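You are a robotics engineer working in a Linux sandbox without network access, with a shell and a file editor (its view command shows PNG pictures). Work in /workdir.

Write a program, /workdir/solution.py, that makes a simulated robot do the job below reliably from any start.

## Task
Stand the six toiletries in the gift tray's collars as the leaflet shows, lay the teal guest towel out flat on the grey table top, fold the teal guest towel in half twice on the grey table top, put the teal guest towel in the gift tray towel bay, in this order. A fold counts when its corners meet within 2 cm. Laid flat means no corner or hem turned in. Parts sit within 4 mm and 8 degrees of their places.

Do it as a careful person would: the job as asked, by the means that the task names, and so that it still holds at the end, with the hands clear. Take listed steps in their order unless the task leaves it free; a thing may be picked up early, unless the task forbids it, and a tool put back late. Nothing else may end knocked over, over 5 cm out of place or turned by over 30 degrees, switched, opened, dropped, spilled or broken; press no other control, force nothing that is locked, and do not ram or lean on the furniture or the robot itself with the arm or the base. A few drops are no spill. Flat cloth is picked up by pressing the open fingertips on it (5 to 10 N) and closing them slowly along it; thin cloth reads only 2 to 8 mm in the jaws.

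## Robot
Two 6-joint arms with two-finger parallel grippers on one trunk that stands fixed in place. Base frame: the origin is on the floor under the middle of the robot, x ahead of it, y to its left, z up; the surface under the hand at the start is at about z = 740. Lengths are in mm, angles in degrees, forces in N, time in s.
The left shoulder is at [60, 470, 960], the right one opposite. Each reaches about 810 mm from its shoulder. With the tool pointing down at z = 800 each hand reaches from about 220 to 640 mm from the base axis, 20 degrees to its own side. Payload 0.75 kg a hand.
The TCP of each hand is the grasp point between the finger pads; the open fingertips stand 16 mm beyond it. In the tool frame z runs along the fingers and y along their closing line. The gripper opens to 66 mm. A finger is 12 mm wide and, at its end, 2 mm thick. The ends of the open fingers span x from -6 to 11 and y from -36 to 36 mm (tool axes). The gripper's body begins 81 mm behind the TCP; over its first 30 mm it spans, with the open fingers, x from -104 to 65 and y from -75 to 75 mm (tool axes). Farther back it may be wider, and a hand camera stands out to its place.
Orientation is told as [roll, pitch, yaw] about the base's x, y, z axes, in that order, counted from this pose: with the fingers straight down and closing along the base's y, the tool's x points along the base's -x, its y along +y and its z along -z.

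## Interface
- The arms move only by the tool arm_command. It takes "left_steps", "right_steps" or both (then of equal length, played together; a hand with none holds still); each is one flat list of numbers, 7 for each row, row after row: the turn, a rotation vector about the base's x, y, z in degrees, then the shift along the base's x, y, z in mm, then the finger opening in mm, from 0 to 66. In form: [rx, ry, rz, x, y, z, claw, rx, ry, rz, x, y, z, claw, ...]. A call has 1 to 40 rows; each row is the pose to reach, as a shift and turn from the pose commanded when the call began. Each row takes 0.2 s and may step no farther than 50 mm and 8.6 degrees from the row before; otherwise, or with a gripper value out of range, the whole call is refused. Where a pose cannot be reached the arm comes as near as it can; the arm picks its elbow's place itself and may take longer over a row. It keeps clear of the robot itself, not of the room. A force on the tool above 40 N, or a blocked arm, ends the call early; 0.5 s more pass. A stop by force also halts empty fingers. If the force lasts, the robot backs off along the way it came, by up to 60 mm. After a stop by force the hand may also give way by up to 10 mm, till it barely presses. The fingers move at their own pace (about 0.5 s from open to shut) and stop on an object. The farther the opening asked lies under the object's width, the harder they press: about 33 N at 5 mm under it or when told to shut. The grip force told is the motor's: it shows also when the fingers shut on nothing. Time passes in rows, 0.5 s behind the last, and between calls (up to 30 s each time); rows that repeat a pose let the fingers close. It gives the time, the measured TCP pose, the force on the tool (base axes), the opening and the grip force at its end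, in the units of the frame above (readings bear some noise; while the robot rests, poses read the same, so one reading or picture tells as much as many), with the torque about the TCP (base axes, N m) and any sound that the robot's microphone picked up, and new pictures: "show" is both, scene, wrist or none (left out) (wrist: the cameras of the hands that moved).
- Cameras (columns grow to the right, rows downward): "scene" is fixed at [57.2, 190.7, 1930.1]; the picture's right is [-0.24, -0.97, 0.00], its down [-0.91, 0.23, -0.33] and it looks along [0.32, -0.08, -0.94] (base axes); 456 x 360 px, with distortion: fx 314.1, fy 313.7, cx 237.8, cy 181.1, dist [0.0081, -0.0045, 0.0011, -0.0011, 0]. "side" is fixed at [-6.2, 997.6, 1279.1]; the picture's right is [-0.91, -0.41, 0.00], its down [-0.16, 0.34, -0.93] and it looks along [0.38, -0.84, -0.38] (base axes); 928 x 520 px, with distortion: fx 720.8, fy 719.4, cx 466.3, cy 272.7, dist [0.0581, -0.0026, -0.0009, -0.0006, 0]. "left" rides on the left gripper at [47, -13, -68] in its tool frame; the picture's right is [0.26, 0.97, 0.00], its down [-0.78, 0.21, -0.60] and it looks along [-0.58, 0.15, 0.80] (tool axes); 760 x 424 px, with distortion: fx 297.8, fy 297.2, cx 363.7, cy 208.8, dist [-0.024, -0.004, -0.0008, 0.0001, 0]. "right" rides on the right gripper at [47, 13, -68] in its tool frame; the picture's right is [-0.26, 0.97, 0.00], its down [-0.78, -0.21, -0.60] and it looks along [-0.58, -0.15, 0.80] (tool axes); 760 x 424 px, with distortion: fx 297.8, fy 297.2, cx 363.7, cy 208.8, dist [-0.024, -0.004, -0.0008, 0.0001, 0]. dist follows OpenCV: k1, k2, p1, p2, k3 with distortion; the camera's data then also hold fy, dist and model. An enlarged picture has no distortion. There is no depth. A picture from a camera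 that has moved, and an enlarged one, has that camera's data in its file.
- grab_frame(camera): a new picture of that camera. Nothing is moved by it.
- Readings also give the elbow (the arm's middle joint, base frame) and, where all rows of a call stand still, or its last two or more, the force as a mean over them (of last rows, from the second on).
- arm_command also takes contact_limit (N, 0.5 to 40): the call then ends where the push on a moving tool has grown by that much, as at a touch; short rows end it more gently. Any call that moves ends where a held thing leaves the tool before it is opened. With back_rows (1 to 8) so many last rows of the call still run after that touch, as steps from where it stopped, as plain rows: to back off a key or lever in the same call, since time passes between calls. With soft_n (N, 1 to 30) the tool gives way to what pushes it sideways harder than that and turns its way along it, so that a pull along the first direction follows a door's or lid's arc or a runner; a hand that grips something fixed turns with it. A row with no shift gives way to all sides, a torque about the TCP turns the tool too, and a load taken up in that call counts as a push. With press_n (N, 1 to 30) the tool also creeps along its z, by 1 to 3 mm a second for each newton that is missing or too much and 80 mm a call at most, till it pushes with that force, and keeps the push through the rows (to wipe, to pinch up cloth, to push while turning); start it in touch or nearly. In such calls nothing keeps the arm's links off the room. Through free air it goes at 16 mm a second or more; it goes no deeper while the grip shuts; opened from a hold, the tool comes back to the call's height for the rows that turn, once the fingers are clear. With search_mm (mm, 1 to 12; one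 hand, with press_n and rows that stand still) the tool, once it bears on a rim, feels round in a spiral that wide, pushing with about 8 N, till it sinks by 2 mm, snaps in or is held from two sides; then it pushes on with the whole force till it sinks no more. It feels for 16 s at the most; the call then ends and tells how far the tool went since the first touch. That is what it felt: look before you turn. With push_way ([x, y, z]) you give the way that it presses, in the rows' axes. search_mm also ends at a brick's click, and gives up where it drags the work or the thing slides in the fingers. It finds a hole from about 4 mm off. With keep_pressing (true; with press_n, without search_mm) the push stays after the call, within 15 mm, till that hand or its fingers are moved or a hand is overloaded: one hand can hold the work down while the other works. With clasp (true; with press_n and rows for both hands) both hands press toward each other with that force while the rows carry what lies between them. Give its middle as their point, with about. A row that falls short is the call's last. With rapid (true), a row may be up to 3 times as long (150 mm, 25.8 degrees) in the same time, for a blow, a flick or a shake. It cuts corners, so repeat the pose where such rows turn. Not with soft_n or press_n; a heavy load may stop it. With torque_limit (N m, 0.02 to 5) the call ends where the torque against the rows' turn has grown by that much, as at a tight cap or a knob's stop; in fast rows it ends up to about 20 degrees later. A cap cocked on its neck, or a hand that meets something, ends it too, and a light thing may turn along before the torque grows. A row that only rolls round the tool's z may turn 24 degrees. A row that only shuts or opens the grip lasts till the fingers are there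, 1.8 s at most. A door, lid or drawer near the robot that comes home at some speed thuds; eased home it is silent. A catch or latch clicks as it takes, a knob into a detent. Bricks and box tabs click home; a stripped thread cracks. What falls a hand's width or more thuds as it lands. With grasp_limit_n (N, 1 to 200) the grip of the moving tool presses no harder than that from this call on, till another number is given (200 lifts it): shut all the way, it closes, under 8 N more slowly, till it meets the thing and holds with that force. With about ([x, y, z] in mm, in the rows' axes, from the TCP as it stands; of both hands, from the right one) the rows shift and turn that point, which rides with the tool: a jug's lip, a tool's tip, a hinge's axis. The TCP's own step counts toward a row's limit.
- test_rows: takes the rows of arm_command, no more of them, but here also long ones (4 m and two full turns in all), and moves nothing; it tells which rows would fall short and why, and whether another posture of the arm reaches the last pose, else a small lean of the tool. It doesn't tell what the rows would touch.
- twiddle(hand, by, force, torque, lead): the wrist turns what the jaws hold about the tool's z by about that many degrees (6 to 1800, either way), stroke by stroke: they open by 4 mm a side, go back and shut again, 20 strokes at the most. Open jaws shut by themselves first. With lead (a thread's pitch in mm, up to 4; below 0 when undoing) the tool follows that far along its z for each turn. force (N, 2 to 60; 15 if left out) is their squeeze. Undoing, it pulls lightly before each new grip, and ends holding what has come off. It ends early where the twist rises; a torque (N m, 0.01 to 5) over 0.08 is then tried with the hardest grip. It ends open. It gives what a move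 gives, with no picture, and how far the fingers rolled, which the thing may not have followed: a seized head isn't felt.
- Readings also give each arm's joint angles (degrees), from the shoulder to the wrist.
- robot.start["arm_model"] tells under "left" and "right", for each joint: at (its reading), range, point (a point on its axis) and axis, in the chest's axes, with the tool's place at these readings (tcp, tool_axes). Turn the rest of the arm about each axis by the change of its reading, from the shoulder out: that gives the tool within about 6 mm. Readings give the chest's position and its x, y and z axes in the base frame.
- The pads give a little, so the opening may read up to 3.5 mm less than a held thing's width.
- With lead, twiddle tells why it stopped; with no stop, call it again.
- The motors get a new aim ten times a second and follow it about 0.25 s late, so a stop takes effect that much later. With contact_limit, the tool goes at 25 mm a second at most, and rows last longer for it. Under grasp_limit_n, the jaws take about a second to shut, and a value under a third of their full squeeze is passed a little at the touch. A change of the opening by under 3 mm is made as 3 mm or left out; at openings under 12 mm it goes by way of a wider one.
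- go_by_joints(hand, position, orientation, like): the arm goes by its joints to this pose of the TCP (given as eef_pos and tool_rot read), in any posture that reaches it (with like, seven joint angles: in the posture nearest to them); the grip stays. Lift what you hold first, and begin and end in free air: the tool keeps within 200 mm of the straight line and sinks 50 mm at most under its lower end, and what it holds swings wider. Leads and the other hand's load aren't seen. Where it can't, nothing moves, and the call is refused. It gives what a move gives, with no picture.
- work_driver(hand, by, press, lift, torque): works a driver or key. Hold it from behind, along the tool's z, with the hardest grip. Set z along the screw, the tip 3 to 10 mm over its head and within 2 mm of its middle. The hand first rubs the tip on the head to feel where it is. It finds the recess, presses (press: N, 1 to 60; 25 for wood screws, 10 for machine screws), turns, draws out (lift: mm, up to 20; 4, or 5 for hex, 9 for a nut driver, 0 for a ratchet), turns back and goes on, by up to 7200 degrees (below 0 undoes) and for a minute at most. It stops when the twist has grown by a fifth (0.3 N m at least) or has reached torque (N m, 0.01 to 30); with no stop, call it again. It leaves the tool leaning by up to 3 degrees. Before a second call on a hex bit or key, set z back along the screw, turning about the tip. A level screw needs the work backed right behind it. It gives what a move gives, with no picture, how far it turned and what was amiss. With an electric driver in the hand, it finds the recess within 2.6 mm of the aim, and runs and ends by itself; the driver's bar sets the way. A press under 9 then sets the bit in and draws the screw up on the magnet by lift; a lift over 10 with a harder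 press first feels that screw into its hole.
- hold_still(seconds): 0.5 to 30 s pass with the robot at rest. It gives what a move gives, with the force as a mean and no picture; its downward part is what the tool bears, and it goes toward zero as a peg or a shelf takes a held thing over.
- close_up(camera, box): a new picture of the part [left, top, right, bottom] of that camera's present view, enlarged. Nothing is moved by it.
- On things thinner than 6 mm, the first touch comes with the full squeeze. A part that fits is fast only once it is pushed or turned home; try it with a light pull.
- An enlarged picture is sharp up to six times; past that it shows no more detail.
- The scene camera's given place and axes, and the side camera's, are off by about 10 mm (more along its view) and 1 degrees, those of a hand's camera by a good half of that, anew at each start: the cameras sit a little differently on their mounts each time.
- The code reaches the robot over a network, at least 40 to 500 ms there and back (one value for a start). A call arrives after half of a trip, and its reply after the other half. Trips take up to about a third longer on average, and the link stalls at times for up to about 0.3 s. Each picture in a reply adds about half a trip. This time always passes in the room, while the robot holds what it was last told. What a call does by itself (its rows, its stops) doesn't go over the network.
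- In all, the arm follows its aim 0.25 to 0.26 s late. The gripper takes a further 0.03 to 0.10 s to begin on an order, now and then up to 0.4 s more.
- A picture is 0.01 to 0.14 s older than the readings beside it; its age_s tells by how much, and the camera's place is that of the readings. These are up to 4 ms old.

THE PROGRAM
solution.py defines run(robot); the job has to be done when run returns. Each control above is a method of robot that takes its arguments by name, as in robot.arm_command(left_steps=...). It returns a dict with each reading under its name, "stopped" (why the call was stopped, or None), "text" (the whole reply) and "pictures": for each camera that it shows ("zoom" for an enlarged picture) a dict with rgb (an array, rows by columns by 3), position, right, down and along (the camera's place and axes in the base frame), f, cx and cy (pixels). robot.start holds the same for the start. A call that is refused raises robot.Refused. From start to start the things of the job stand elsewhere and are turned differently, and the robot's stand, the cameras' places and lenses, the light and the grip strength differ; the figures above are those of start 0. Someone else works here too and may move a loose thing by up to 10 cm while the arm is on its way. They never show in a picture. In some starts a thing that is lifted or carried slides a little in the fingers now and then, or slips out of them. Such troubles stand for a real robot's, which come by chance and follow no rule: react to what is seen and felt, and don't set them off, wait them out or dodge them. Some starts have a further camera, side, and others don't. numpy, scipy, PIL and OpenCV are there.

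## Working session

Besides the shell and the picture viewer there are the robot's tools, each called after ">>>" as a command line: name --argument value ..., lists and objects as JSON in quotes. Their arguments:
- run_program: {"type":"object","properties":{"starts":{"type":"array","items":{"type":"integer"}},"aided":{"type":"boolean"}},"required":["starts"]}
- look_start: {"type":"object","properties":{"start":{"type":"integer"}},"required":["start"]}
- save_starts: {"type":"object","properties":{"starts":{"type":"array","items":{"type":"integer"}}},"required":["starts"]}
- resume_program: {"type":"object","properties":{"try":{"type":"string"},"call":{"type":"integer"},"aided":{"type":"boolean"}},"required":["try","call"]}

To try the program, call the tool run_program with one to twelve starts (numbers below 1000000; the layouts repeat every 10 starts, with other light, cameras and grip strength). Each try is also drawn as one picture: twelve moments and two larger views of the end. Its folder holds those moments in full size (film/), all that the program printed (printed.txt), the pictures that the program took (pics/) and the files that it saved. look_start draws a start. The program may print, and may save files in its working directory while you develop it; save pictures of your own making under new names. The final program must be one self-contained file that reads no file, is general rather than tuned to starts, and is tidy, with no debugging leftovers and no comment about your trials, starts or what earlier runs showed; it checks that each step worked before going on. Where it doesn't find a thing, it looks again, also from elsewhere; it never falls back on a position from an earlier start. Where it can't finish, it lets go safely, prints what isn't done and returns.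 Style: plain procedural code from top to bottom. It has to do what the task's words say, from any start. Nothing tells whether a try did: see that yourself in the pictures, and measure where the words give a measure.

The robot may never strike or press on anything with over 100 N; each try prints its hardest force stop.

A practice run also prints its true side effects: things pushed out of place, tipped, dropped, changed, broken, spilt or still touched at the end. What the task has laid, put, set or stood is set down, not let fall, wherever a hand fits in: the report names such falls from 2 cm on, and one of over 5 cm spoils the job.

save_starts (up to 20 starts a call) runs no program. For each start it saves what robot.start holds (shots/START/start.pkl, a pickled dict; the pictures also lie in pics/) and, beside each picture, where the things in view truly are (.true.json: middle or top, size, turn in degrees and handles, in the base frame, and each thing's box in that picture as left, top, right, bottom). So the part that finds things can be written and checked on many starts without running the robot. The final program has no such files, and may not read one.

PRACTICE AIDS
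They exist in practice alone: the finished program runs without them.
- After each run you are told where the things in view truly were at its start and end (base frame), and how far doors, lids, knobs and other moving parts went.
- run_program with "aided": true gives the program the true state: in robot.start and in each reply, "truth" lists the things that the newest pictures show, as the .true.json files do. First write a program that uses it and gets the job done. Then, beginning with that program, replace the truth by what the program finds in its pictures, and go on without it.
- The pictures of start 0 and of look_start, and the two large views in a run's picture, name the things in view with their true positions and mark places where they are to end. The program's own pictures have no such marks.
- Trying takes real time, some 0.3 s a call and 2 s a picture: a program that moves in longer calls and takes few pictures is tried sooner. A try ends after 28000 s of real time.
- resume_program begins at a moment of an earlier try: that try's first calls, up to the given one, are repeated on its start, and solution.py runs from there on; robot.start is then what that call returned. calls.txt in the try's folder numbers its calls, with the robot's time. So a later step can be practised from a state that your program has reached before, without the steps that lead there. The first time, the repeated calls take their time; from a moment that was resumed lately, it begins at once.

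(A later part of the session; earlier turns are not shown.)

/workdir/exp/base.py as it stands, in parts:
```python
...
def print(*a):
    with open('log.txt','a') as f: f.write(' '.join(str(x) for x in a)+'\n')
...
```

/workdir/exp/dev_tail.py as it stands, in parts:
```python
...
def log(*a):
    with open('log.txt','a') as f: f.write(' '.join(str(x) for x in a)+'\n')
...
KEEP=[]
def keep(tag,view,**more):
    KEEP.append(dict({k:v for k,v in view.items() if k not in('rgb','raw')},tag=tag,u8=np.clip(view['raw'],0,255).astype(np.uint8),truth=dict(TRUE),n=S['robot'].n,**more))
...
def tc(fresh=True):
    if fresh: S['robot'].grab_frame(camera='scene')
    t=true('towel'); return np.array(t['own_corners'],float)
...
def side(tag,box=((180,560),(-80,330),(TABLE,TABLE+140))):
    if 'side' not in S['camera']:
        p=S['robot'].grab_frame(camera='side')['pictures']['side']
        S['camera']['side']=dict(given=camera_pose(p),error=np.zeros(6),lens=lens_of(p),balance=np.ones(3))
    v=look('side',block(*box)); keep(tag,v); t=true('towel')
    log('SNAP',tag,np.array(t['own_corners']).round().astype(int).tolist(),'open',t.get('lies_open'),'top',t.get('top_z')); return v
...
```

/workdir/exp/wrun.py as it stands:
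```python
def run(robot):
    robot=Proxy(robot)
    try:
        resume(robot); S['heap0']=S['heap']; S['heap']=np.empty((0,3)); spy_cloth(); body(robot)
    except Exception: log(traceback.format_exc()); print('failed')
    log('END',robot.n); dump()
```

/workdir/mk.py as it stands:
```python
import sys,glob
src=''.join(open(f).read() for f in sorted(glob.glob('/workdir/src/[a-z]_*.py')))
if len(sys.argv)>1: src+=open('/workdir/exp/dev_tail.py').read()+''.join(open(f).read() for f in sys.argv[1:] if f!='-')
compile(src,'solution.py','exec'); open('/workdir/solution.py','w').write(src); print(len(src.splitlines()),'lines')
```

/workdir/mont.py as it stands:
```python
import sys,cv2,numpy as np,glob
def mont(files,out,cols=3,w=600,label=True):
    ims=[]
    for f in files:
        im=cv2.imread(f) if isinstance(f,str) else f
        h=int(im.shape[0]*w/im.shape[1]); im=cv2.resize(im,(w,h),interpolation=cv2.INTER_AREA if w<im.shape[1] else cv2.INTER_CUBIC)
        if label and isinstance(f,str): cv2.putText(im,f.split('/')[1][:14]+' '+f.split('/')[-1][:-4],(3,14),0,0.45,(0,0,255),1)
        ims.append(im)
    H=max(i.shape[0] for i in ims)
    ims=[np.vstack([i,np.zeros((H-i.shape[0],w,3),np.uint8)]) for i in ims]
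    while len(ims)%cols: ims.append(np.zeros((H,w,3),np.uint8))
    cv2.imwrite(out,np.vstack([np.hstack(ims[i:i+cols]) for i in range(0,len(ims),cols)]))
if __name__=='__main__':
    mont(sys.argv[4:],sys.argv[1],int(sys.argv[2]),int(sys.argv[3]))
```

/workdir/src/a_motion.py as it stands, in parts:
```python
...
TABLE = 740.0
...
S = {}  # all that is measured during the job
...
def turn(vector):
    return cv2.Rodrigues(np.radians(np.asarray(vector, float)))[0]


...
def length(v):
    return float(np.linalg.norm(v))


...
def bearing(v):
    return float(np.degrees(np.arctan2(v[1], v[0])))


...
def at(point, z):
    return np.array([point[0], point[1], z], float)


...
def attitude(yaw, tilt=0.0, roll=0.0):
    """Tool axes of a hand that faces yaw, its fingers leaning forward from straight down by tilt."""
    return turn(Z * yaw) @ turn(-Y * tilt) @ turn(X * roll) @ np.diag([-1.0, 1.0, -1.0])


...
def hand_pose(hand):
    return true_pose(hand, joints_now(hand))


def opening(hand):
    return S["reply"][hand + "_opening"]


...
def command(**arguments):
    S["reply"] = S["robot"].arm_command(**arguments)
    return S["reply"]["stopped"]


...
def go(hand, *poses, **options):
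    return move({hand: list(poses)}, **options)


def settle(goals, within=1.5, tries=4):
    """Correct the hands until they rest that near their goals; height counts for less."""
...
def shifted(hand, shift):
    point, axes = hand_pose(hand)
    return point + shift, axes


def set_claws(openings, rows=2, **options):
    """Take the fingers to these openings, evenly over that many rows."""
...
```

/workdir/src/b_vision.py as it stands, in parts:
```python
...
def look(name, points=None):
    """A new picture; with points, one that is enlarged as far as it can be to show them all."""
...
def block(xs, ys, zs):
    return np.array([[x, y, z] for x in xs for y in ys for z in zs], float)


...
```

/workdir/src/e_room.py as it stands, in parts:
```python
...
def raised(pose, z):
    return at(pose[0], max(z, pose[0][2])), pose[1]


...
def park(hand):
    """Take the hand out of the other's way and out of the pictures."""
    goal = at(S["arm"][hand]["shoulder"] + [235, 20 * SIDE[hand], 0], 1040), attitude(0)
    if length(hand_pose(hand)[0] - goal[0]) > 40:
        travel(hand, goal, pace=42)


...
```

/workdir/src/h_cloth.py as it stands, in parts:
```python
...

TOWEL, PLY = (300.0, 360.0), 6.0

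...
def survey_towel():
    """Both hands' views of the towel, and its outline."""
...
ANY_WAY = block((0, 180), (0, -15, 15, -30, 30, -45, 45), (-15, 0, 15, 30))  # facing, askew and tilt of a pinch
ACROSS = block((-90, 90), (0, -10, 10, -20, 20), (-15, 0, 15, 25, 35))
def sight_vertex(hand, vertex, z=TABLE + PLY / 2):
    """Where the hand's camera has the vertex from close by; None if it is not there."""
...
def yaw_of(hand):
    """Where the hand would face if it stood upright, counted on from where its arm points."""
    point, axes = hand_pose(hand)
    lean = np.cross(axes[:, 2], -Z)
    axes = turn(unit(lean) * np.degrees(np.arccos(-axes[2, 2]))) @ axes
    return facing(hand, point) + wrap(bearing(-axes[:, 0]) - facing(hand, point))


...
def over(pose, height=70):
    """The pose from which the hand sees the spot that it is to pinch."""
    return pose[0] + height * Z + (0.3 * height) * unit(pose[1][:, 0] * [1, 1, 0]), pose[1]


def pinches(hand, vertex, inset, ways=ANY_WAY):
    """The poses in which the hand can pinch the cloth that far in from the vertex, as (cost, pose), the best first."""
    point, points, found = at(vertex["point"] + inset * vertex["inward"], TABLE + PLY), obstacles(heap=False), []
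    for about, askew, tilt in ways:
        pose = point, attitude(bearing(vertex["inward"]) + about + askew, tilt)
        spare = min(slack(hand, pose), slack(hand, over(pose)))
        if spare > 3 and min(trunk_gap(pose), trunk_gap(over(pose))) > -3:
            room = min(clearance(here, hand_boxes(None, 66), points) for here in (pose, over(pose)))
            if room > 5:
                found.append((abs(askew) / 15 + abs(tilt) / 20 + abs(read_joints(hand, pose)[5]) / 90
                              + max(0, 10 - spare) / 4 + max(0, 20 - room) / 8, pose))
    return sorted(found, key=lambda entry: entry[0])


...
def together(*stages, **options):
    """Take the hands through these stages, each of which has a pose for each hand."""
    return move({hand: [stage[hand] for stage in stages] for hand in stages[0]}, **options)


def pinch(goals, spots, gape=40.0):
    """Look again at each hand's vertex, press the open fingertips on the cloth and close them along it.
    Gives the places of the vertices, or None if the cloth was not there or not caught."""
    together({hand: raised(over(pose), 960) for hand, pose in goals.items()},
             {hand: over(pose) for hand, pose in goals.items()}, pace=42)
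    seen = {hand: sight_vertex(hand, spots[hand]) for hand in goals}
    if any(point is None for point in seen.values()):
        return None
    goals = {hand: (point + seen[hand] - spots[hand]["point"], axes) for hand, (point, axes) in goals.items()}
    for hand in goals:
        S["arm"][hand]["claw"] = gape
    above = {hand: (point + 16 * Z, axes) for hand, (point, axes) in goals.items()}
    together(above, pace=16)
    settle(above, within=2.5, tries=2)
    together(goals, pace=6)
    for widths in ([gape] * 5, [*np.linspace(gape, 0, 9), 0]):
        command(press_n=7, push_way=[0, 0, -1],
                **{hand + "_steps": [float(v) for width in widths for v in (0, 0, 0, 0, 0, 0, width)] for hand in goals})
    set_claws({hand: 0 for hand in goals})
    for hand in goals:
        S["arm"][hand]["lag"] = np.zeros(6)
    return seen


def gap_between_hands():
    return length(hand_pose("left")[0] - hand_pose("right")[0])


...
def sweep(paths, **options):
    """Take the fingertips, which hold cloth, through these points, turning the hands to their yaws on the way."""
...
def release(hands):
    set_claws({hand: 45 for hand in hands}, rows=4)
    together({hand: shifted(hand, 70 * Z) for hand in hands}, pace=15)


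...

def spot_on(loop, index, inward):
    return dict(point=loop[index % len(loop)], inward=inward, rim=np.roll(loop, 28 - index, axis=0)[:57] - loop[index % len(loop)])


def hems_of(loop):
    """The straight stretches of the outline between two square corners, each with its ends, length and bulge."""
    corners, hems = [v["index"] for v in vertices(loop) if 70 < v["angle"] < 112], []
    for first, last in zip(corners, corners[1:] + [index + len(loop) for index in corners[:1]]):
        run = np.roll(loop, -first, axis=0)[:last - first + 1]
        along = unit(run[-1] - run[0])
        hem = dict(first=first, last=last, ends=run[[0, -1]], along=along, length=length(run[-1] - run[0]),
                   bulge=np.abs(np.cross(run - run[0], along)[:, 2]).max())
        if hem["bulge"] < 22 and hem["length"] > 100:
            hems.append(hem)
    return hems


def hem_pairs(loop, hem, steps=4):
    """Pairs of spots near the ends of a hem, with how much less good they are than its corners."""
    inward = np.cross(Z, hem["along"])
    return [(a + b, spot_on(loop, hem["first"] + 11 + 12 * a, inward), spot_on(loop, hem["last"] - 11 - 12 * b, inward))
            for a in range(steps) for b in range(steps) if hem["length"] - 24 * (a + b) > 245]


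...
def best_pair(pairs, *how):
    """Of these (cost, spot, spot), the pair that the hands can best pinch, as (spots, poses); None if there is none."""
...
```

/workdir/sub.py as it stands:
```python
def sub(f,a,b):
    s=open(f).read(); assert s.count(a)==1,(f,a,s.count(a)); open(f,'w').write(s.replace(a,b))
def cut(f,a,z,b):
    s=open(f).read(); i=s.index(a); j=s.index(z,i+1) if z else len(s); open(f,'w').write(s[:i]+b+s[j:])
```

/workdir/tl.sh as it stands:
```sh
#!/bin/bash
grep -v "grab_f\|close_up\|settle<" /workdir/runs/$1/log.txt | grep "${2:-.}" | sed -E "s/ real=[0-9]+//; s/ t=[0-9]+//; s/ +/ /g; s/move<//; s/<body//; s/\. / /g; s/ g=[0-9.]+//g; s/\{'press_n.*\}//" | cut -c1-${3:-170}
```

View /workdir/v/a.png

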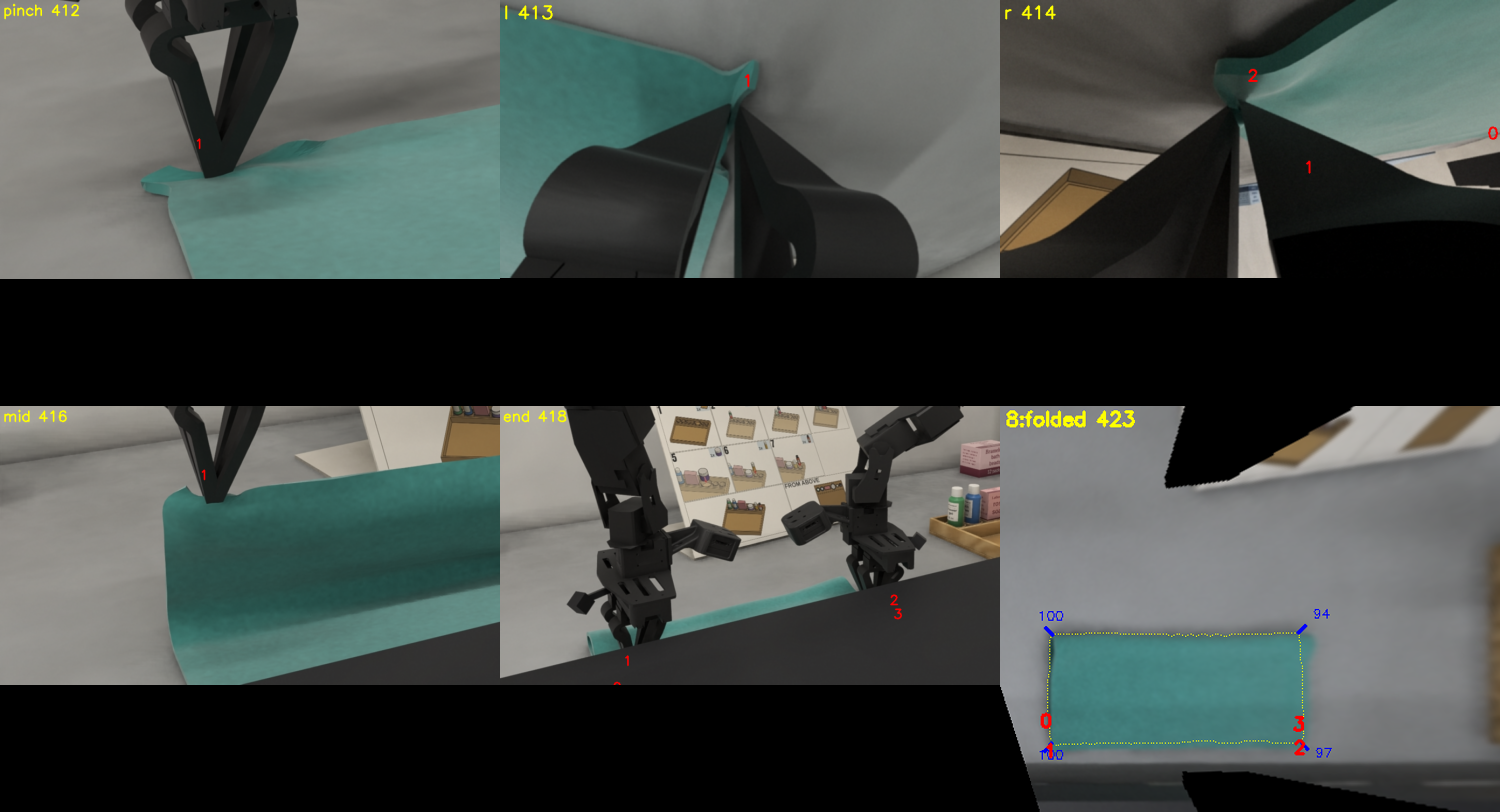

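```bash
cd /workdir; python3 - <<'E'
from sub import *
f='src/h_cloth.py'
sub(f,'''    for widths in ([gape] * 5, [*np.linspace(gape, 0, 9), 0]):
        command(press_n=7, push_way=[0, 0, -1],
                **{hand + "_steps": [float(v) for width in widths for v in (0, 0, 0, 0, 0, 0, width)] for hand in goals})
''','''    for widths in ([gape] * 5, [*np.linspace(gape, 0, 9), 0]):
        for hand in goals:
            S["arm"][hand]["pressed at"] = hand_pose(hand)[0] - seen[hand]
        command(press_n=7, push_way=[0, 0, -1],
                **{hand + "_steps": [float(v) for width in widths for v in (0, 0, 0, 0, 0, 0, width)] for hand in goals})
''')
sub(f,'''def pinches(hand, vertex, inset, ways=ANY_WAY):''','''def pinches(hand, vertex, inset, ways=ANY_WAY):''')
open(f,'a').write('''

# ---------------------------------------------------------------- folding

def fold_over(spots, poses, marks, plies):
    """Pinch the spots on one hem and lay them on the marks on the opposite one."""
    if not pinch(poses, spots):
        return False
    starts = {hand: hand_pose(hand)[0] for hand in spots}

    def arc(ends, angles):
        return {hand: [start + (ends[hand] - start) * (1 - np.cos(angle)) / 2
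                       + Z * 0.38 * length(ends[hand] - start) * np.sin(angle) for angle in np.radians(angles)]
                for hand, start in starts.items()}

    def landing(hand, point):
        inward, off = spots[hand]["inward"], S["arm"][hand]["pressed at"]
        tab = off @ inward + 20
        return at(point + off - inward * (off @ inward + tab + EXTRA[plies]), TABLE + 8 + PLY * plies)

    for hand in spots:
        S["arm"][hand]["yaw"] = yaw_of(hand)
        marks[hand]["point"] = marks[hand]["point"] - 15 * spots[hand]["inward"]
    sweep(arc({hand: landing(hand, marks[hand]["point"]) for hand in spots}, (35, 65, 90)), pace=20)
    seen = {hand: sight_vertex(hand, marks[hand], TABLE + PLY * (plies - 0.5)) for hand in spots}
    ends = {hand: landing(hand, marks[hand]["point"] if seen[hand] is None else seen[hand]) for hand in spots}
    sweep(arc(ends, (115, 145, 180)), pace=20)
    release(spots)
    return True


def fold_once(loop):
    hems = sorted(hems_of(loop), key=lambda hem: hem["ends"][:, 0].mean())
    spots, poses = best_pair(hem_pairs(loop, hems[-1], 1), 8, ACROSS)
    _, left, right = hem_pairs(loop, hems[0], 1)[0]
    return fold_over(spots, poses, dict(left=left, right=right), 1)


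def middle_spot(loop, hem):
    return spot_on(loop, (hem["first"] + hem["last"]) // 2, np.cross(Z, hem["along"]), 50)


def fold_again(loop):
    hems = sorted(hems_of(loop), key=lambda hem: hem["ends"][:, 1].mean())
    spot, mark = middle_spot(loop, hems[-1]), middle_spot(loop, hems[0])
    park("right")
    return fold_over(dict(left=spot), dict(left=pinches("left", spot, 8, ACROSS)[0][1]), dict(left=mark), 2)
''')
cut(f,'def spot_on','def hems_of','''def spot_on(loop, index, inward, reach=28):
    """A point of the outline, with the direction inward and that many points of the rim on either side."""
    rim = np.roll(loop, reach - index, axis=0)[:2 * reach + 1]
    return dict(point=rim[reach], inward=inward, rim=rim - rim[reach])


''')
sub(f,'TOWEL, PLY = (300.0, 360.0), 6.0','TOWEL, PLY = (290.0, 350.0), 6.0\nEXTRA = {1: 12, 2: 12}')
E
cat > exp/w4.py <<'E'
CLOSE=True
def body(robot):
    loop=survey_towel()[1]; KEEP.clear()
    G=globals(); rl=release
    def release_(h):
        log('   before release',tc().tolist(),[S['arm'][x]['pressed at'] for x in h]); side('end',((200,420),(-80,330),(TABLE,TABLE+60))); rl(h)
    G['release']=release_
    fold_once(loop); loop=survey_towel()[1]; fold_again(loop); survey_towel()
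E
python3 mk.py exp/w4.py exp/wrun.py
```

```text
2025 lines
```

>>> resume_program --try "022_start8" --call 399 --aided true

```text
start 8: the program ran to its end; ended at 674 s after 41 calls; force stops 0; side effects: none; picture: runs/025_start8/film.png
truly, at the start (base frame, mm): small shower gel bottle middle [365.0, 186.0, 783.0], turned 171.0 degrees; small bath foam bottle middle [486.0, 189.0, 783.0], turned 138.0 degrees; rose soap carton middle [456.0, 260.0, 775.0], turned -11.0 degrees; body butter jar middle [483.0, 16.0, 760.0], turned 115.0 degrees; lip balm stick middle [462.0, 317.0, 773.0], turned 52.0 degrees; bath oil vial middle [294.0, 125.0, 772.0], turned 94.0 degrees; teal guest towel middle [362.0, -147.0, 764.0], its own corners [[359.0, -67.0, 743.0], [306.0, -154.0, 743.0], [308.0, -286.0, 743.0], [415.0, -75.0, 753.0]], 23% lying open; grey table top top [528.0, -150.0, 740.0], turned 90.0 degrees; gift tray towel bay top [328.0, -460.0, 746.0], turned 90.0 degrees; gift tray middle [363.0, -460.0, 755.0], turned -90.0 degrees; gift set leaflet middle [708.0, -93.0, 873.0], turned -81.0 degrees
truly, at the end (base frame, mm): small shower gel bottle middle [467.0, -349.0, 789.0], turned -171.0 degrees; small bath foam bottle middle [466.0, -388.0, 789.0], turned 167.0 degrees; rose soap carton middle [467.0, -441.0, 781.0], turned -90.0 degrees; body butter jar middle [467.0, -501.0, 766.0], turned 160.0 degrees; lip balm stick middle [466.0, -544.0, 779.0], turned 2.0 degrees; bath oil vial middle [467.0, -576.0, 778.0], turned 110.0 degrees; teal guest towel middle [309.0, 93.0, 752.0], its own corners [[207.0, 138.0, 743.0], [259.0, -12.0, 759.0], [253.0, -17.0, 750.0], [256.0, -24.0, 743.0]], 31% lying open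; grey table top top [528.0, -150.0, 740.0], turned 90.0 degrees; gift tray towel bay top [329.0, -461.0, 746.0], turned 90.0 degrees
```

```bash
cd /workdir; ./tl.sh 025_start8 . 200| cut -c1-190 | grep -v "stand_off\|together<pinch\|MARK" | tail -34;  python3 sv.py 4 420 025_start8
```

```text
resumed /workdir/runs/022_start8/state_399.pkl
SHOW [[238, 304, 747], [528, 298, 746], [528, -44, 743], [235, -53, 743]] open 0.98 top 750.0 hems [(284, 7), (337, 7), (281, 3), (355, 11)]
 sight left [526.7 272.2 740 ] -> [528 272 740.] true [528 298 746.]
 sight right [527.9 -21.7 740 ] -> [537.8 -23.2 740 ] true [528 -44 743.]
#408 pinch<fold_over<fold_once l n=5 [525.3 273.5 744.8] F=[-10.9 4.4 11.2] o=40.3 r n=5 [532.8 -18.7 749.6] F=[-9 -6.3 8.7] o=40.1  
#409 pinch<fold_over<fold_once l n=10 [529.8 272.2 745.4] F=[-0.2 -0.1 2.9] o=4.4 r n=10 [537.8 -17.1 749.9] F=[-1.1 -0.5 1.6] o=5.4  stopped in row 8 (right hand): the held thing left the t
#410 set_claws<pinch<fold_over<fold_once l n=2 [529.9 272.1 745.6] F=[ 4.2 -1.9 1.9] o=3.5 r n=2 [537.9 -16.8 750.3] F=[6.9 5.6 0.3] o=2.8 
#411 sweep<fold_over<fold_once l n=10 [411.7 272.4 842.2] F=[ 9.2 -6.1 -3 ] o=3.4 r n=10 [414.2 -19.7 845.7] F=[ -9.2 -10.8 -0.7] o=2.5 
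 sight left [257 279.9 740 ] -> [252 281.4 740 ] true [256 306 747.]
 sight right [256.6 -32.7 740 ] -> None true [252 -50 743.]
#414 sweep<fold_over<fold_once l n=9 [287.8 279.9 761.6] F=[ 4.2 -7 4.9] o=3.5 r n=9 [290.9 -24.3 763.4] F=[2.5 7 3.4] o=2.4 
 before release [[256.0, 306.0, 747.0], [291.0, 302.0, 769.0], [281.0, -38.0, 770.0], [252.0, -50.0, 743.0]] [array([-2.7, 1.5, 4.8]), array([-4.9, 4.5, 9.6])]
SNAP end [[256, 305, 747], [291, 302, 769], [281, -38, 769], [252, -50, 743]] open 0.5 top 769.0
#418 set_claws<release<release_<fold_over l n=4 [284.7 288 758.5] F=[-1.2 -0.9 3 ] o=44.5 r n=4 [292.1 -33.1 757.2] F=[0.4 1.7 3 ] o=45.5 
#419 together<release<release_ l n=5 [288.3 285.5 828.5] F=[-0.9 1.4 -5.8] o=44.5 r n=5 [293.8 -30.2 825.9] F=[ 0.1 0.7 -5.4] o=45.5 
SHOW [[251, 307, 745], [246, 309, 751], [245, -39, 749], [250, -44, 743]] open 0.51 top 764.0 hems [(139, 6), (347, 3), (136, 4), (347, 3)]
#423 travel<park r n=15 [ 290.3 -491.6 1042.9] F=[0.4 0 3.5] o=66.0 
 sight left [323.7 306 740 ] -> [337.4 308.9 740 ] true [251 307 745.]
#428 pinch<fold_over<fold_again l n=5 [339.9 300.1 746 ] F=[-6.7 4.3 11.2] o=39.4  
#429 pinch<fold_over<fold_again l n=10 [343.4 298.5 746.4] F=[-4.9 2.3 11.3] o=3.4  
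#430 set_claws<pinch<fold_over<fold_again l n=2 [343.4 298.4 746.4] F=[-5.5 2.3 11.6] o=3.4 
#431 sweep<fold_over<fold_again l n=12 [332.9 156.6 854.9] F=[-6.5 8.2 0 ] o=3.1 
 sight left [322.9 -33 740 ] -> [328.4 -30.1 740 ] true [251 -34 743.]
#433 sweep<fold_over<fold_again l n=12 [334.1 13.3 757.4] F=[-6.9 13.5 4.1] o=3.2 
 before release [[210.0, 131.0, 743.0], [258.0, 43.0, 766.0], [249.0, -27.0, 751.0], [252.0, -34.0, 743.0]] [array([ 2.6, -8.8, 6 ])]
SNAP end [[210, 131, 743], [258, 43, 766], [249, -27, 751], [252, -34, 743]] open 0.31 top 785.0
#436 set_claws<release<release_<fold_over l n=4 [334.3 11.1 756.5] F=[-1.2 5.3 1.9] o=45.0 
#437 together<release<release_ l n=5 [332.9 12.5 820.2] F=[-0.4 0.3 -6.6] o=45.0 
SHOW [[207, 138, 743], [259, -12, 759], [253, -17, 750], [256, -24, 743]] open 0.31 top 783.0 hems [(132, 2)]
END 440
```

View /workdir/v/a.png

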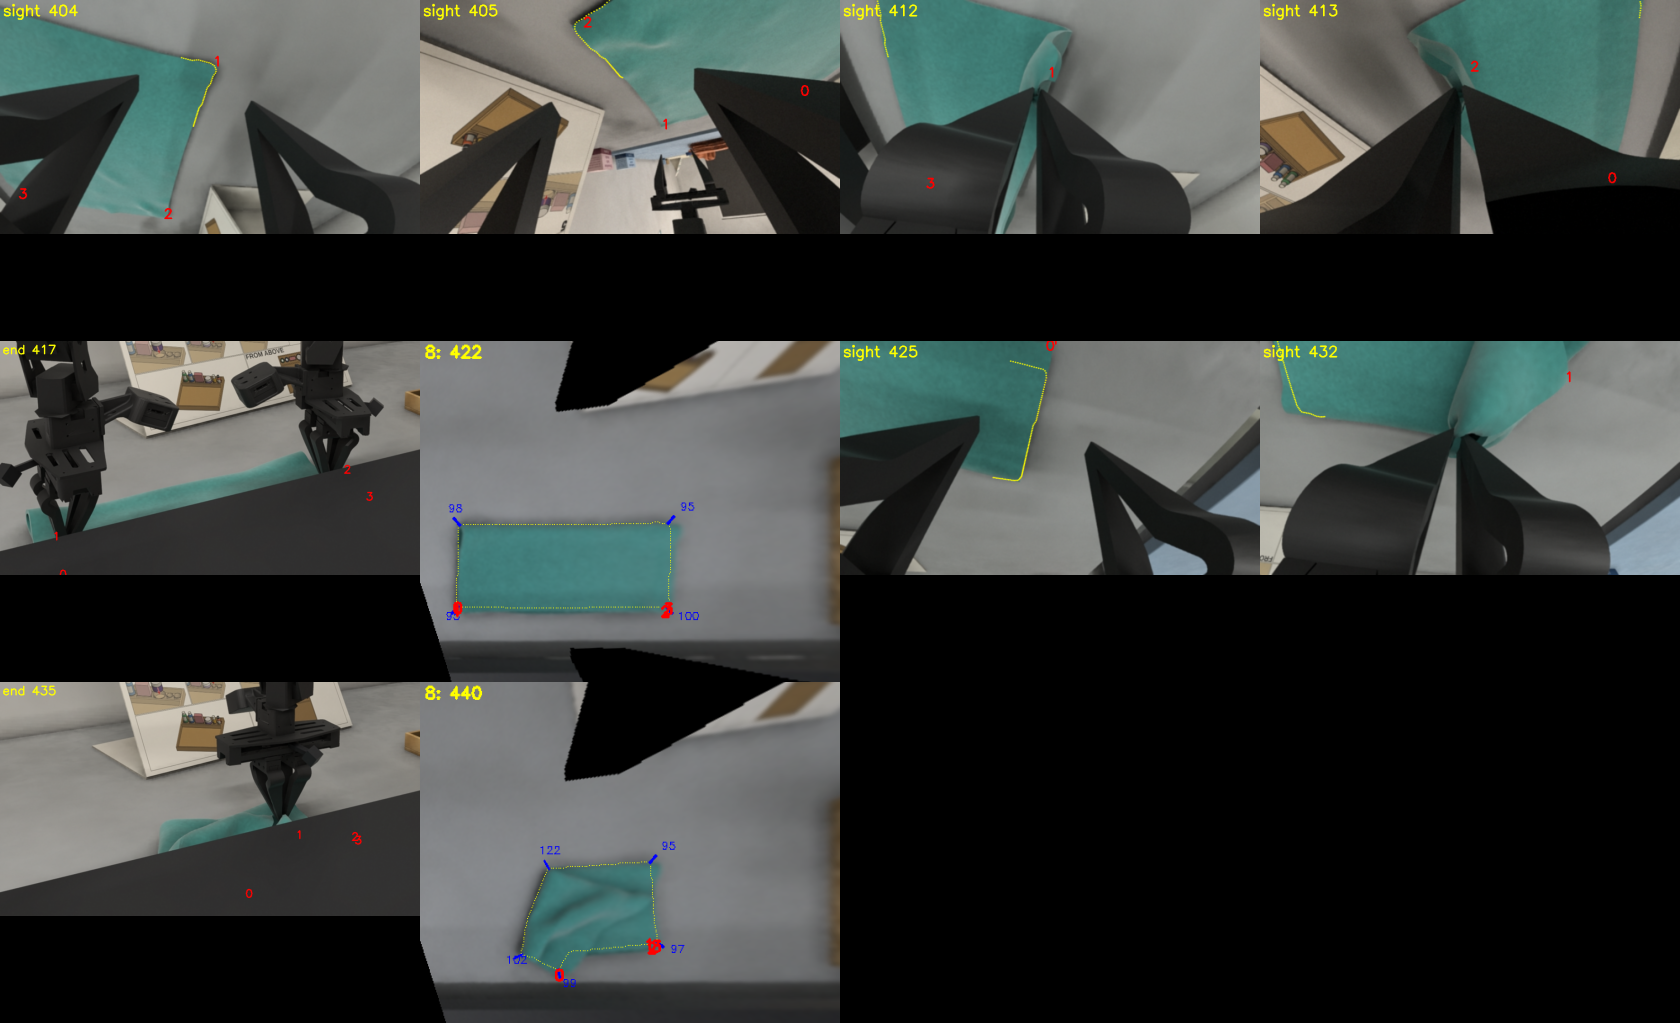

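```bash
cd /workdir; cat > exp/w5.py <<'E'
def trial(hand,x,gape,inset,roll,slide,press):
    loop=survey_towel()[1]; KEEP.pop()
    ys=loop[np.abs(loop[:,0]-x)<3]; i=int(np.linalg.norm(loop-ys[ys[:,1].argmax()],axis=1).argmin())
    spot=spot_on(loop,i,-Y,30)
    pose=at(spot['point']-inset*Y,TABLE+12),turn(X*-roll)@attitude(0)
    go(hand,raised(over(pose),960),over(pose),pace=42)
    p=sight_vertex(hand,spot); pose=at([x,p[1]-inset],TABLE+12),pose[1]
    S['arm'][hand]['claw']=gape
    above=pose[0]+16*Z,pose[1]; go(hand,above,pace=16); settle({hand:above},within=2.5,tries=2); go(hand,pose,pace=6)
    box=((x-35,x+35),(p[1]-45,p[1]+25),(TABLE,TABLE+50))
    command(press_n=press,push_way=[0,0,-1],left_steps=[0,0,0,0,0,0,gape]*6); side('press',box)
    command(press_n=press,push_way=[0,0,-1],left_steps=[float(v) for w in [*np.linspace(gape,0,9),0] for v in (0,0,0,0,-slide*(1-w/gape),0,w)])
    set_claws({hand:0}); S['arm'][hand]['lag']=np.zeros(6); side('shut',box)
    go(hand,shifted(hand,40*Z-10*Y),pace=15); side('lift',box); log('TRIAL',gape,inset,roll,slide,press,'->',opening(hand))
    go(hand,at(pose[0],TABLE+14)[None].repeat(1,0)[0:1][0:1] is None or (at(pose[0]+5*Y,TABLE+14),pose[1]),pace=15); release([hand])
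def body(robot):
    trial('left',345,40,8,0,20,7)
    trial('left',345,40,8,8,20,7)
    trial('left',345,60,20,8,30,10)
E
sed -i 's/go(hand,at(pose\[0\],TABLE+14)\[None\].repeat(1,0)\[0:1\]\[0:1\] is None or (at(pose\[0\]+5\*Y,TABLE+14),pose\[1\]),pace=15)/go(hand,(at(pose[0]+5*Y,TABLE+14),pose[1]),pace=15)/' exp/w5.py
python3 - <<'E'
exec(open('/workdir/dev.py').read())
A=turn(X*-8)@attitude(0); print(A@(20*Y),A@(-20*Y))
E
python3 mk.py exp/w5.py exp/wrun.py
```

```text
[ 0.   19.81 -2.78] [  0.   -19.81   2.78]
2036 lines
```

>>> resume_program --try "025_start8" --call 422 --aided true

```text
start 8: the program ran to its end; ended at 713 s after 51 calls; force stops 0; side effects: none; picture: runs/026_start8/film.png
truly, at the start (base frame, mm): small shower gel bottle middle [365.0, 186.0, 783.0], turned 171.0 degrees; small bath foam bottle middle [486.0, 189.0, 783.0], turned 138.0 degrees; rose soap carton middle [456.0, 260.0, 775.0], turned -11.0 degrees; body butter jar middle [483.0, 16.0, 760.0], turned 115.0 degrees; lip balm stick middle [462.0, 317.0, 773.0], turned 52.0 degrees; bath oil vial middle [294.0, 125.0, 772.0], turned 94.0 degrees; teal guest towel middle [362.0, -147.0, 764.0], its own corners [[359.0, -67.0, 743.0], [306.0, -154.0, 743.0], [308.0, -286.0, 743.0], [415.0, -75.0, 753.0]], 23% lying open; grey table top top [528.0, -150.0, 740.0], turned 90.0 degrees; gift tray towel bay top [328.0, -460.0, 746.0], turned 90.0 degrees; gift tray middle [363.0, -460.0, 755.0], turned -90.0 degrees; gift set leaflet middle [708.0, -93.0, 873.0], turned -81.0 degrees
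truly, at the end (base frame, mm): small shower gel bottle middle [467.0, -349.0, 789.0], turned -171.0 degrees; small bath foam bottle middle [466.0, -388.0, 789.0], turned 167.0 degrees; rose soap carton middle [467.0, -441.0, 781.0], turned -90.0 degrees; body butter jar middle [467.0, -501.0, 766.0], turned 160.0 degrees; lip balm stick middle [466.0, -544.0, 779.0], turned 2.0 degrees; bath oil vial middle [467.0, -576.0, 778.0], turned 110.0 degrees; teal guest towel middle [321.0, 195.0, 746.0], its own corners [[248.0, 365.0, 746.0], [246.0, 369.0, 751.0], [262.0, 15.0, 751.0], [265.0, 11.0, 743.0]], 51% lying open; grey table top top [528.0, -150.0, 740.0], turned 90.0 degrees; gift tray towel bay top [329.0, -461.0, 746.0], turned 90.0 degrees
```

```bash
cd /workdir; ./tl.sh 026_start8 'TRIAL\|SNAP\|sight\|[0-9] trial l n=\(6\|10\)' 150 ;  python3 sv.py 3 460 026_start8
```

```text
 sight left [342.8 305.7 740 ] -> [355.5 309.4 740 ] true [251 307 745.]
SNAP press [[255, 308, 746], [250, 311, 752], [245, -39, 749], [250, -44, 743]] open 0.5 top 761.0
SNAP shut [[259, 314, 747], [262, 318, 755], [246, -35, 750], [250, -40, 743]] open 0.49 top 765.0
SNAP lift [[255, 312, 747], [268, 314, 768], [246, -35, 750], [250, -40, 743]] open 0.49 top 793.0
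TRIAL 40 8 0 20 7 -> 3.4
 sight left [347 323.7 740 ] -> [355.5 327.7 740 ] true [247 330 750.]
SNAP press [[244, 326, 747], [247, 330, 750], [252, -22, 750], [256, -27, 743]] open 0.51 top 761.0
SNAP shut [[250, 332, 745], [253, 336, 750], [253, -17, 751], [257, -22, 743]] open 0.5 top 765.0
SNAP lift [[248, 327, 760], [254, 334, 766], [253, -17, 751], [257, -22, 743]] open 0.48 top 800.0
TRIAL 40 8 8 20 7 -> 4.3
 sight left [345.6 344 740 ] -> [354.5 349.9 740 ] true [248 347 751.]
SNAP press [[247, 343, 746], [248, 347, 751], [255, -7, 751], [259, -11, 743]] open 0.51 top 764.0
SNAP shut [[273, 354, 753], [276, 357, 762], [256, 5, 751], [259, 0, 743]] open 0.47 top 775.0
SNAP lift [[269, 342, 775], [273, 345, 788], [256, 5, 751], [259, 0, 743]] open 0.45 top 807.0
TRIAL 60 20 8 30 10 -> 6.2
```

View /workdir/v/a.png

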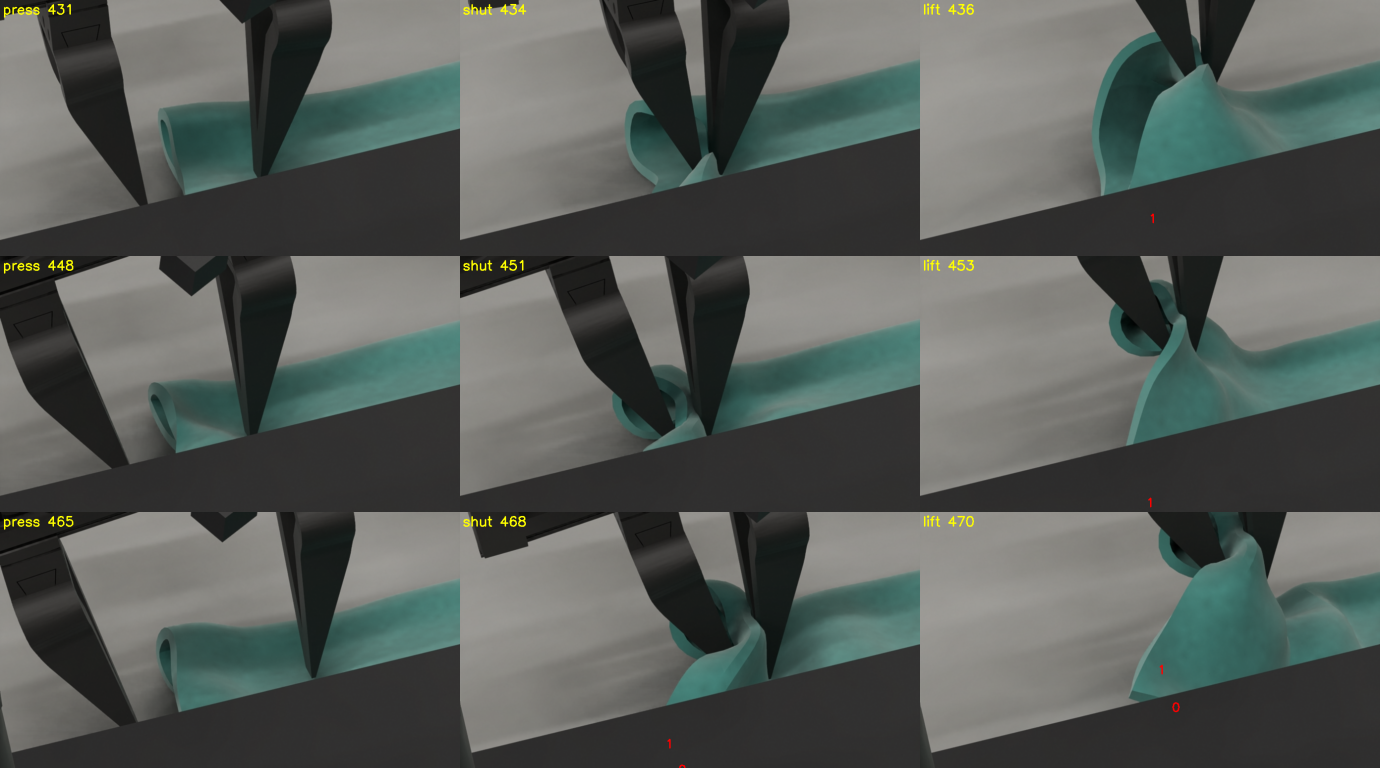

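```bash
cd /workdir; python3 - <<'E'
from sub import *
f='src/h_cloth.py'
sub(f,'def pinches(hand, vertex, inset, ways=ANY_WAY):','def pinches(hand, vertex, inset, ways=ANY_WAY, dip=0):')
sub(f,'''        pose = point, attitude(bearing(vertex["inward"]) + about + askew, tilt)''','''        pose = point, turn(np.cross(vertex["inward"], Z) * dip) @ attitude(bearing(vertex["inward"]) + about + askew, tilt)''')
cut(f,'def pinch(goals','def gap_between_hands','''def pinch(goals, spots, gape=40.0, plies=1):
    """Look again at each hand's spot, press the open fingertips on the cloth and close them along it. On several
    plies the inner finger stays where it is and pins them. Gives how far from its spot each hand pressed, or None
    if the cloth was not there."""
    together({hand: raised(over(pose), 960) for hand, pose in goals.items()},
             {hand: over(pose) for hand, pose in goals.items()}, pace=42)
    seen = {hand: sight_vertex(hand, spots[hand], TABLE + PLY * (plies - 0.5)) for hand in goals}
    if any(point is None for point in seen.values()):
        return None
    goals = {hand: (point + seen[hand] - spots[hand]["point"] + 3 * (plies - 1) * Z, axes) for hand, (point, axes) in goals.items()}
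    for hand in goals:
        S["arm"][hand]["claw"] = gape
    above = {hand: (point + (10 + PLY * plies) * Z, axes) for hand, (point, axes) in goals.items()}
    together(above, pace=16)
    settle(above, within=2.5, tries=2)
    together(goals, pace=6)

    def press(widths):
        slide = {hand: spots[hand]["inward"] * (plies > 1) / 2 for hand in goals}
        command(press_n=7 + (plies > 1), push_way=[0, 0, -1], **{hand + "_steps": [
            float(v) for width in widths for v in (0, 0, 0, *slide[hand] * (gape - width), width)] for hand in goals})

    press([gape] * 5)
    offsets = {hand: at(hand_pose(hand)[0], TABLE) - seen[hand] for hand in goals}
    press([*np.linspace(gape, 0, 9), 0])
    set_claws({hand: 0 for hand in goals})
    for hand in goals:
        S["arm"][hand]["lag"] = np.zeros(6)
    return offsets


''')
cut(f,'def fold_over','def fold_once','''def fold_over(spots, poses, marks, gape, plies):
    """Pinch the spots on one hem and lay them on the marks on the opposite one."""
    offsets = pinch(poses, spots, gape, plies)
    if not offsets:
        return False
    starts = {hand: hand_pose(hand)[0] for hand in spots}

    def arc(ends, angles):
        return {hand: [start + (ends[hand] - start) * (1 - np.cos(angle)) / 2
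                       + Z * 0.38 * length(ends[hand] - start) * np.sin(angle) for angle in np.radians(angles)]
                for hand, start in starts.items()}

    def landing(hand, point):
        inward, off = spots[hand]["inward"], offsets[hand]
        return at(point + off - inward * (2 * off @ inward + gape / 2 + EXTRA[plies]), TABLE + 8 + PLY * plies)

    for hand in spots:
        S["arm"][hand]["yaw"] = yaw_of(hand)
        marks[hand]["point"] = marks[hand]["point"] - (15 if plies == 1 else 5) * spots[hand]["inward"]
    sweep(arc({hand: landing(hand, marks[hand]["point"]) for hand in spots}, (35, 65, 90)), pace=20)
    seen = {hand: sight_vertex(hand, marks[hand], TABLE + PLY * (plies - 0.5)) for hand in spots}
    ends = {hand: landing(hand, marks[hand]["point"] if seen[hand] is None else seen[hand]) for hand in spots}
    sweep(arc(ends, (115, 145, 180)), pace=20)
    release(spots)
    return True


''')
sub(f,'dict(left=left, right=right), 1)','dict(left=left, right=right), 40, 1)')
sub(f,'pinches("left", spot, 8, ACROSS)[0][1]), dict(left=mark), 2)','pinches("left", spot, 10, ACROSS, 9)[0][1]), dict(left=mark), 46, 2)')
sub(f,'EXTRA = {1: 12, 2: 12}','EXTRA = {1: 16, 2: 12}')
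E
cat > exp/w4.py <<'E'
CLOSE=False
def body(robot):
    loop=survey_towel()[1]; KEEP.clear()
    G=globals(); rl=release; sv=sight_vertex
    def release_(h):
        side('end',((250,420),(-60,200),(TABLE,TABLE+60))); rl(h)
    def sv_(*a):
        if opening('left')<20: side('mid',((250,420),(50,300),(TABLE,TABLE+130)))
        return sv(*a)
    G['release'],G['sight_vertex']=release_,sv_
    fold_again(loop); survey_towel()
    go('left',(np.array([330,270,850.]),attitude(-90,30))); keep('a',look('left',block((240,400),(-50,160),(TABLE,TABLE+40))))
E
python3 mk.py exp/w4.py exp/wrun.py
```

```text
2034 lines
```

>>> resume_program --try "025_start8" --call 422 --aided true

```text
start 8: the program ran to its end; ended at 679 s after 23 calls; force stops 0; side effects: none; picture: runs/027_start8/film.png
truly, at the start (base frame, mm): small shower gel bottle middle [365.0, 186.0, 783.0], turned 171.0 degrees; small bath foam bottle middle [486.0, 189.0, 783.0], turned 138.0 degrees; rose soap carton middle [456.0, 260.0, 775.0], turned -11.0 degrees; body butter jar middle [483.0, 16.0, 760.0], turned 115.0 degrees; lip balm stick middle [462.0, 317.0, 773.0], turned 52.0 degrees; bath oil vial middle [294.0, 125.0, 772.0], turned 94.0 degrees; teal guest towel middle [362.0, -147.0, 764.0], its own corners [[359.0, -67.0, 743.0], [306.0, -154.0, 743.0], [308.0, -286.0, 743.0], [415.0, -75.0, 753.0]], 23% lying open; grey table top top [528.0, -150.0, 740.0], turned 90.0 degrees; gift tray towel bay top [328.0, -460.0, 746.0], turned 90.0 degrees; gift tray middle [363.0, -460.0, 755.0], turned -90.0 degrees; gift set leaflet middle [708.0, -93.0, 873.0], turned -81.0 degrees
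truly, at the end (base frame, mm): small shower gel bottle middle [467.0, -349.0, 789.0], turned -171.0 degrees; small bath foam bottle middle [466.0, -388.0, 789.0], turned 167.0 degrees; rose soap carton middle [467.0, -441.0, 781.0], turned -90.0 degrees; body butter jar middle [467.0, -501.0, 766.0], turned 160.0 degrees; lip balm stick middle [466.0, -544.0, 779.0], turned 2.0 degrees; bath oil vial middle [467.0, -576.0, 778.0], turned 110.0 degrees; teal guest towel middle [317.0, 72.0, 752.0], its own corners [[259.0, 5.0, 761.0], [247.0, -13.0, 759.0], [247.0, -20.0, 749.0], [251.0, -24.0, 743.0]], 27% lying open; grey table top top [528.0, -150.0, 740.0], turned 90.0 degrees; gift tray towel bay top [329.0, -461.0, 746.0], turned 90.0 degrees
```

```bash
cd /workdir; ./tl.sh 027_start8 . 170 | grep -v "stand_off\|together<pinch\|MARK" ;  python3 sv.py 4 420 027_start8
```

```text
resumed /workdir/runs/025_start8/state_422.pkl
SHOW [[251, 307, 745], [246, 309, 751], [245, -39, 749], [250, -44, 743]] open 0.51 top 764.0 hems [(138, 8), (348, 3), (132, 3), (345, 5)]
#426 travel<park r n=15 [ 292.6 -492.1 1041.4] F=[0.4 0.6 3.5] o=66.0 
 sight left [324.7 306 740 ] -> [332.6 308.6 740 ] true [251 307 745.]
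#431 press<pinch<fold_over<fold_again l n=5 [333.2 299.9 744.9] F=[ 3.1 -1.3 7.1] o=45.4  
#432 press<pinch<fold_over<fold_again l n=10 [333.8 283.5 745 ] F=[-4.8 7.5 10.7] o=8.9  
#433 set_claws<pinch<fold_over<fold_again l n=2 [333.8 283.3 745 ] F=[-4.9 6.2 10.6] o=8.9 
#434 sweep<fold_over<fold_again l n=12 [324.2 141.3 851.2] F=[-5.9 8.9 0.1] o=8.8 
SNAP mid [[251, 165, 849], [241, 165, 852], [247, -31, 751], [251, -36, 743]] open 0.33 top 876.0
 sight left [321.4 -43 740 ] -> [326.9 -38 740 ] true [251 -36 743.]
#437 sweep<fold_over<fold_again l n=11 [328.6 6.4 757.6] F=[-6.2 13.8 4 ] o=8.8 
SNAP end [[264, -1, 779], [250, -9, 780], [247, -31, 750], [251, -36, 743]] open 0.27 top 794.0
#439 set_claws<release<release_<fold_over l n=4 [329 3.8 757.4] F=[-2.4 5.2 3.8] o=44.6 
#440 together<release<release_ l n=5 [327.8 5.2 821.4] F=[ 0.5 0.8 -5.5] o=44.8 
SHOW [[259, 5, 761], [247, -13, 759], [247, -20, 749], [251, -24, 743]] open 0.27 top 783.0 hems [(135, 3), (167, 2), (141, 5), (181, 5)]
#444 body l n=11 [322.8 269.2 852.3] F=[ 2.7 -0.8 4.1] o=65.8 
END 445
```

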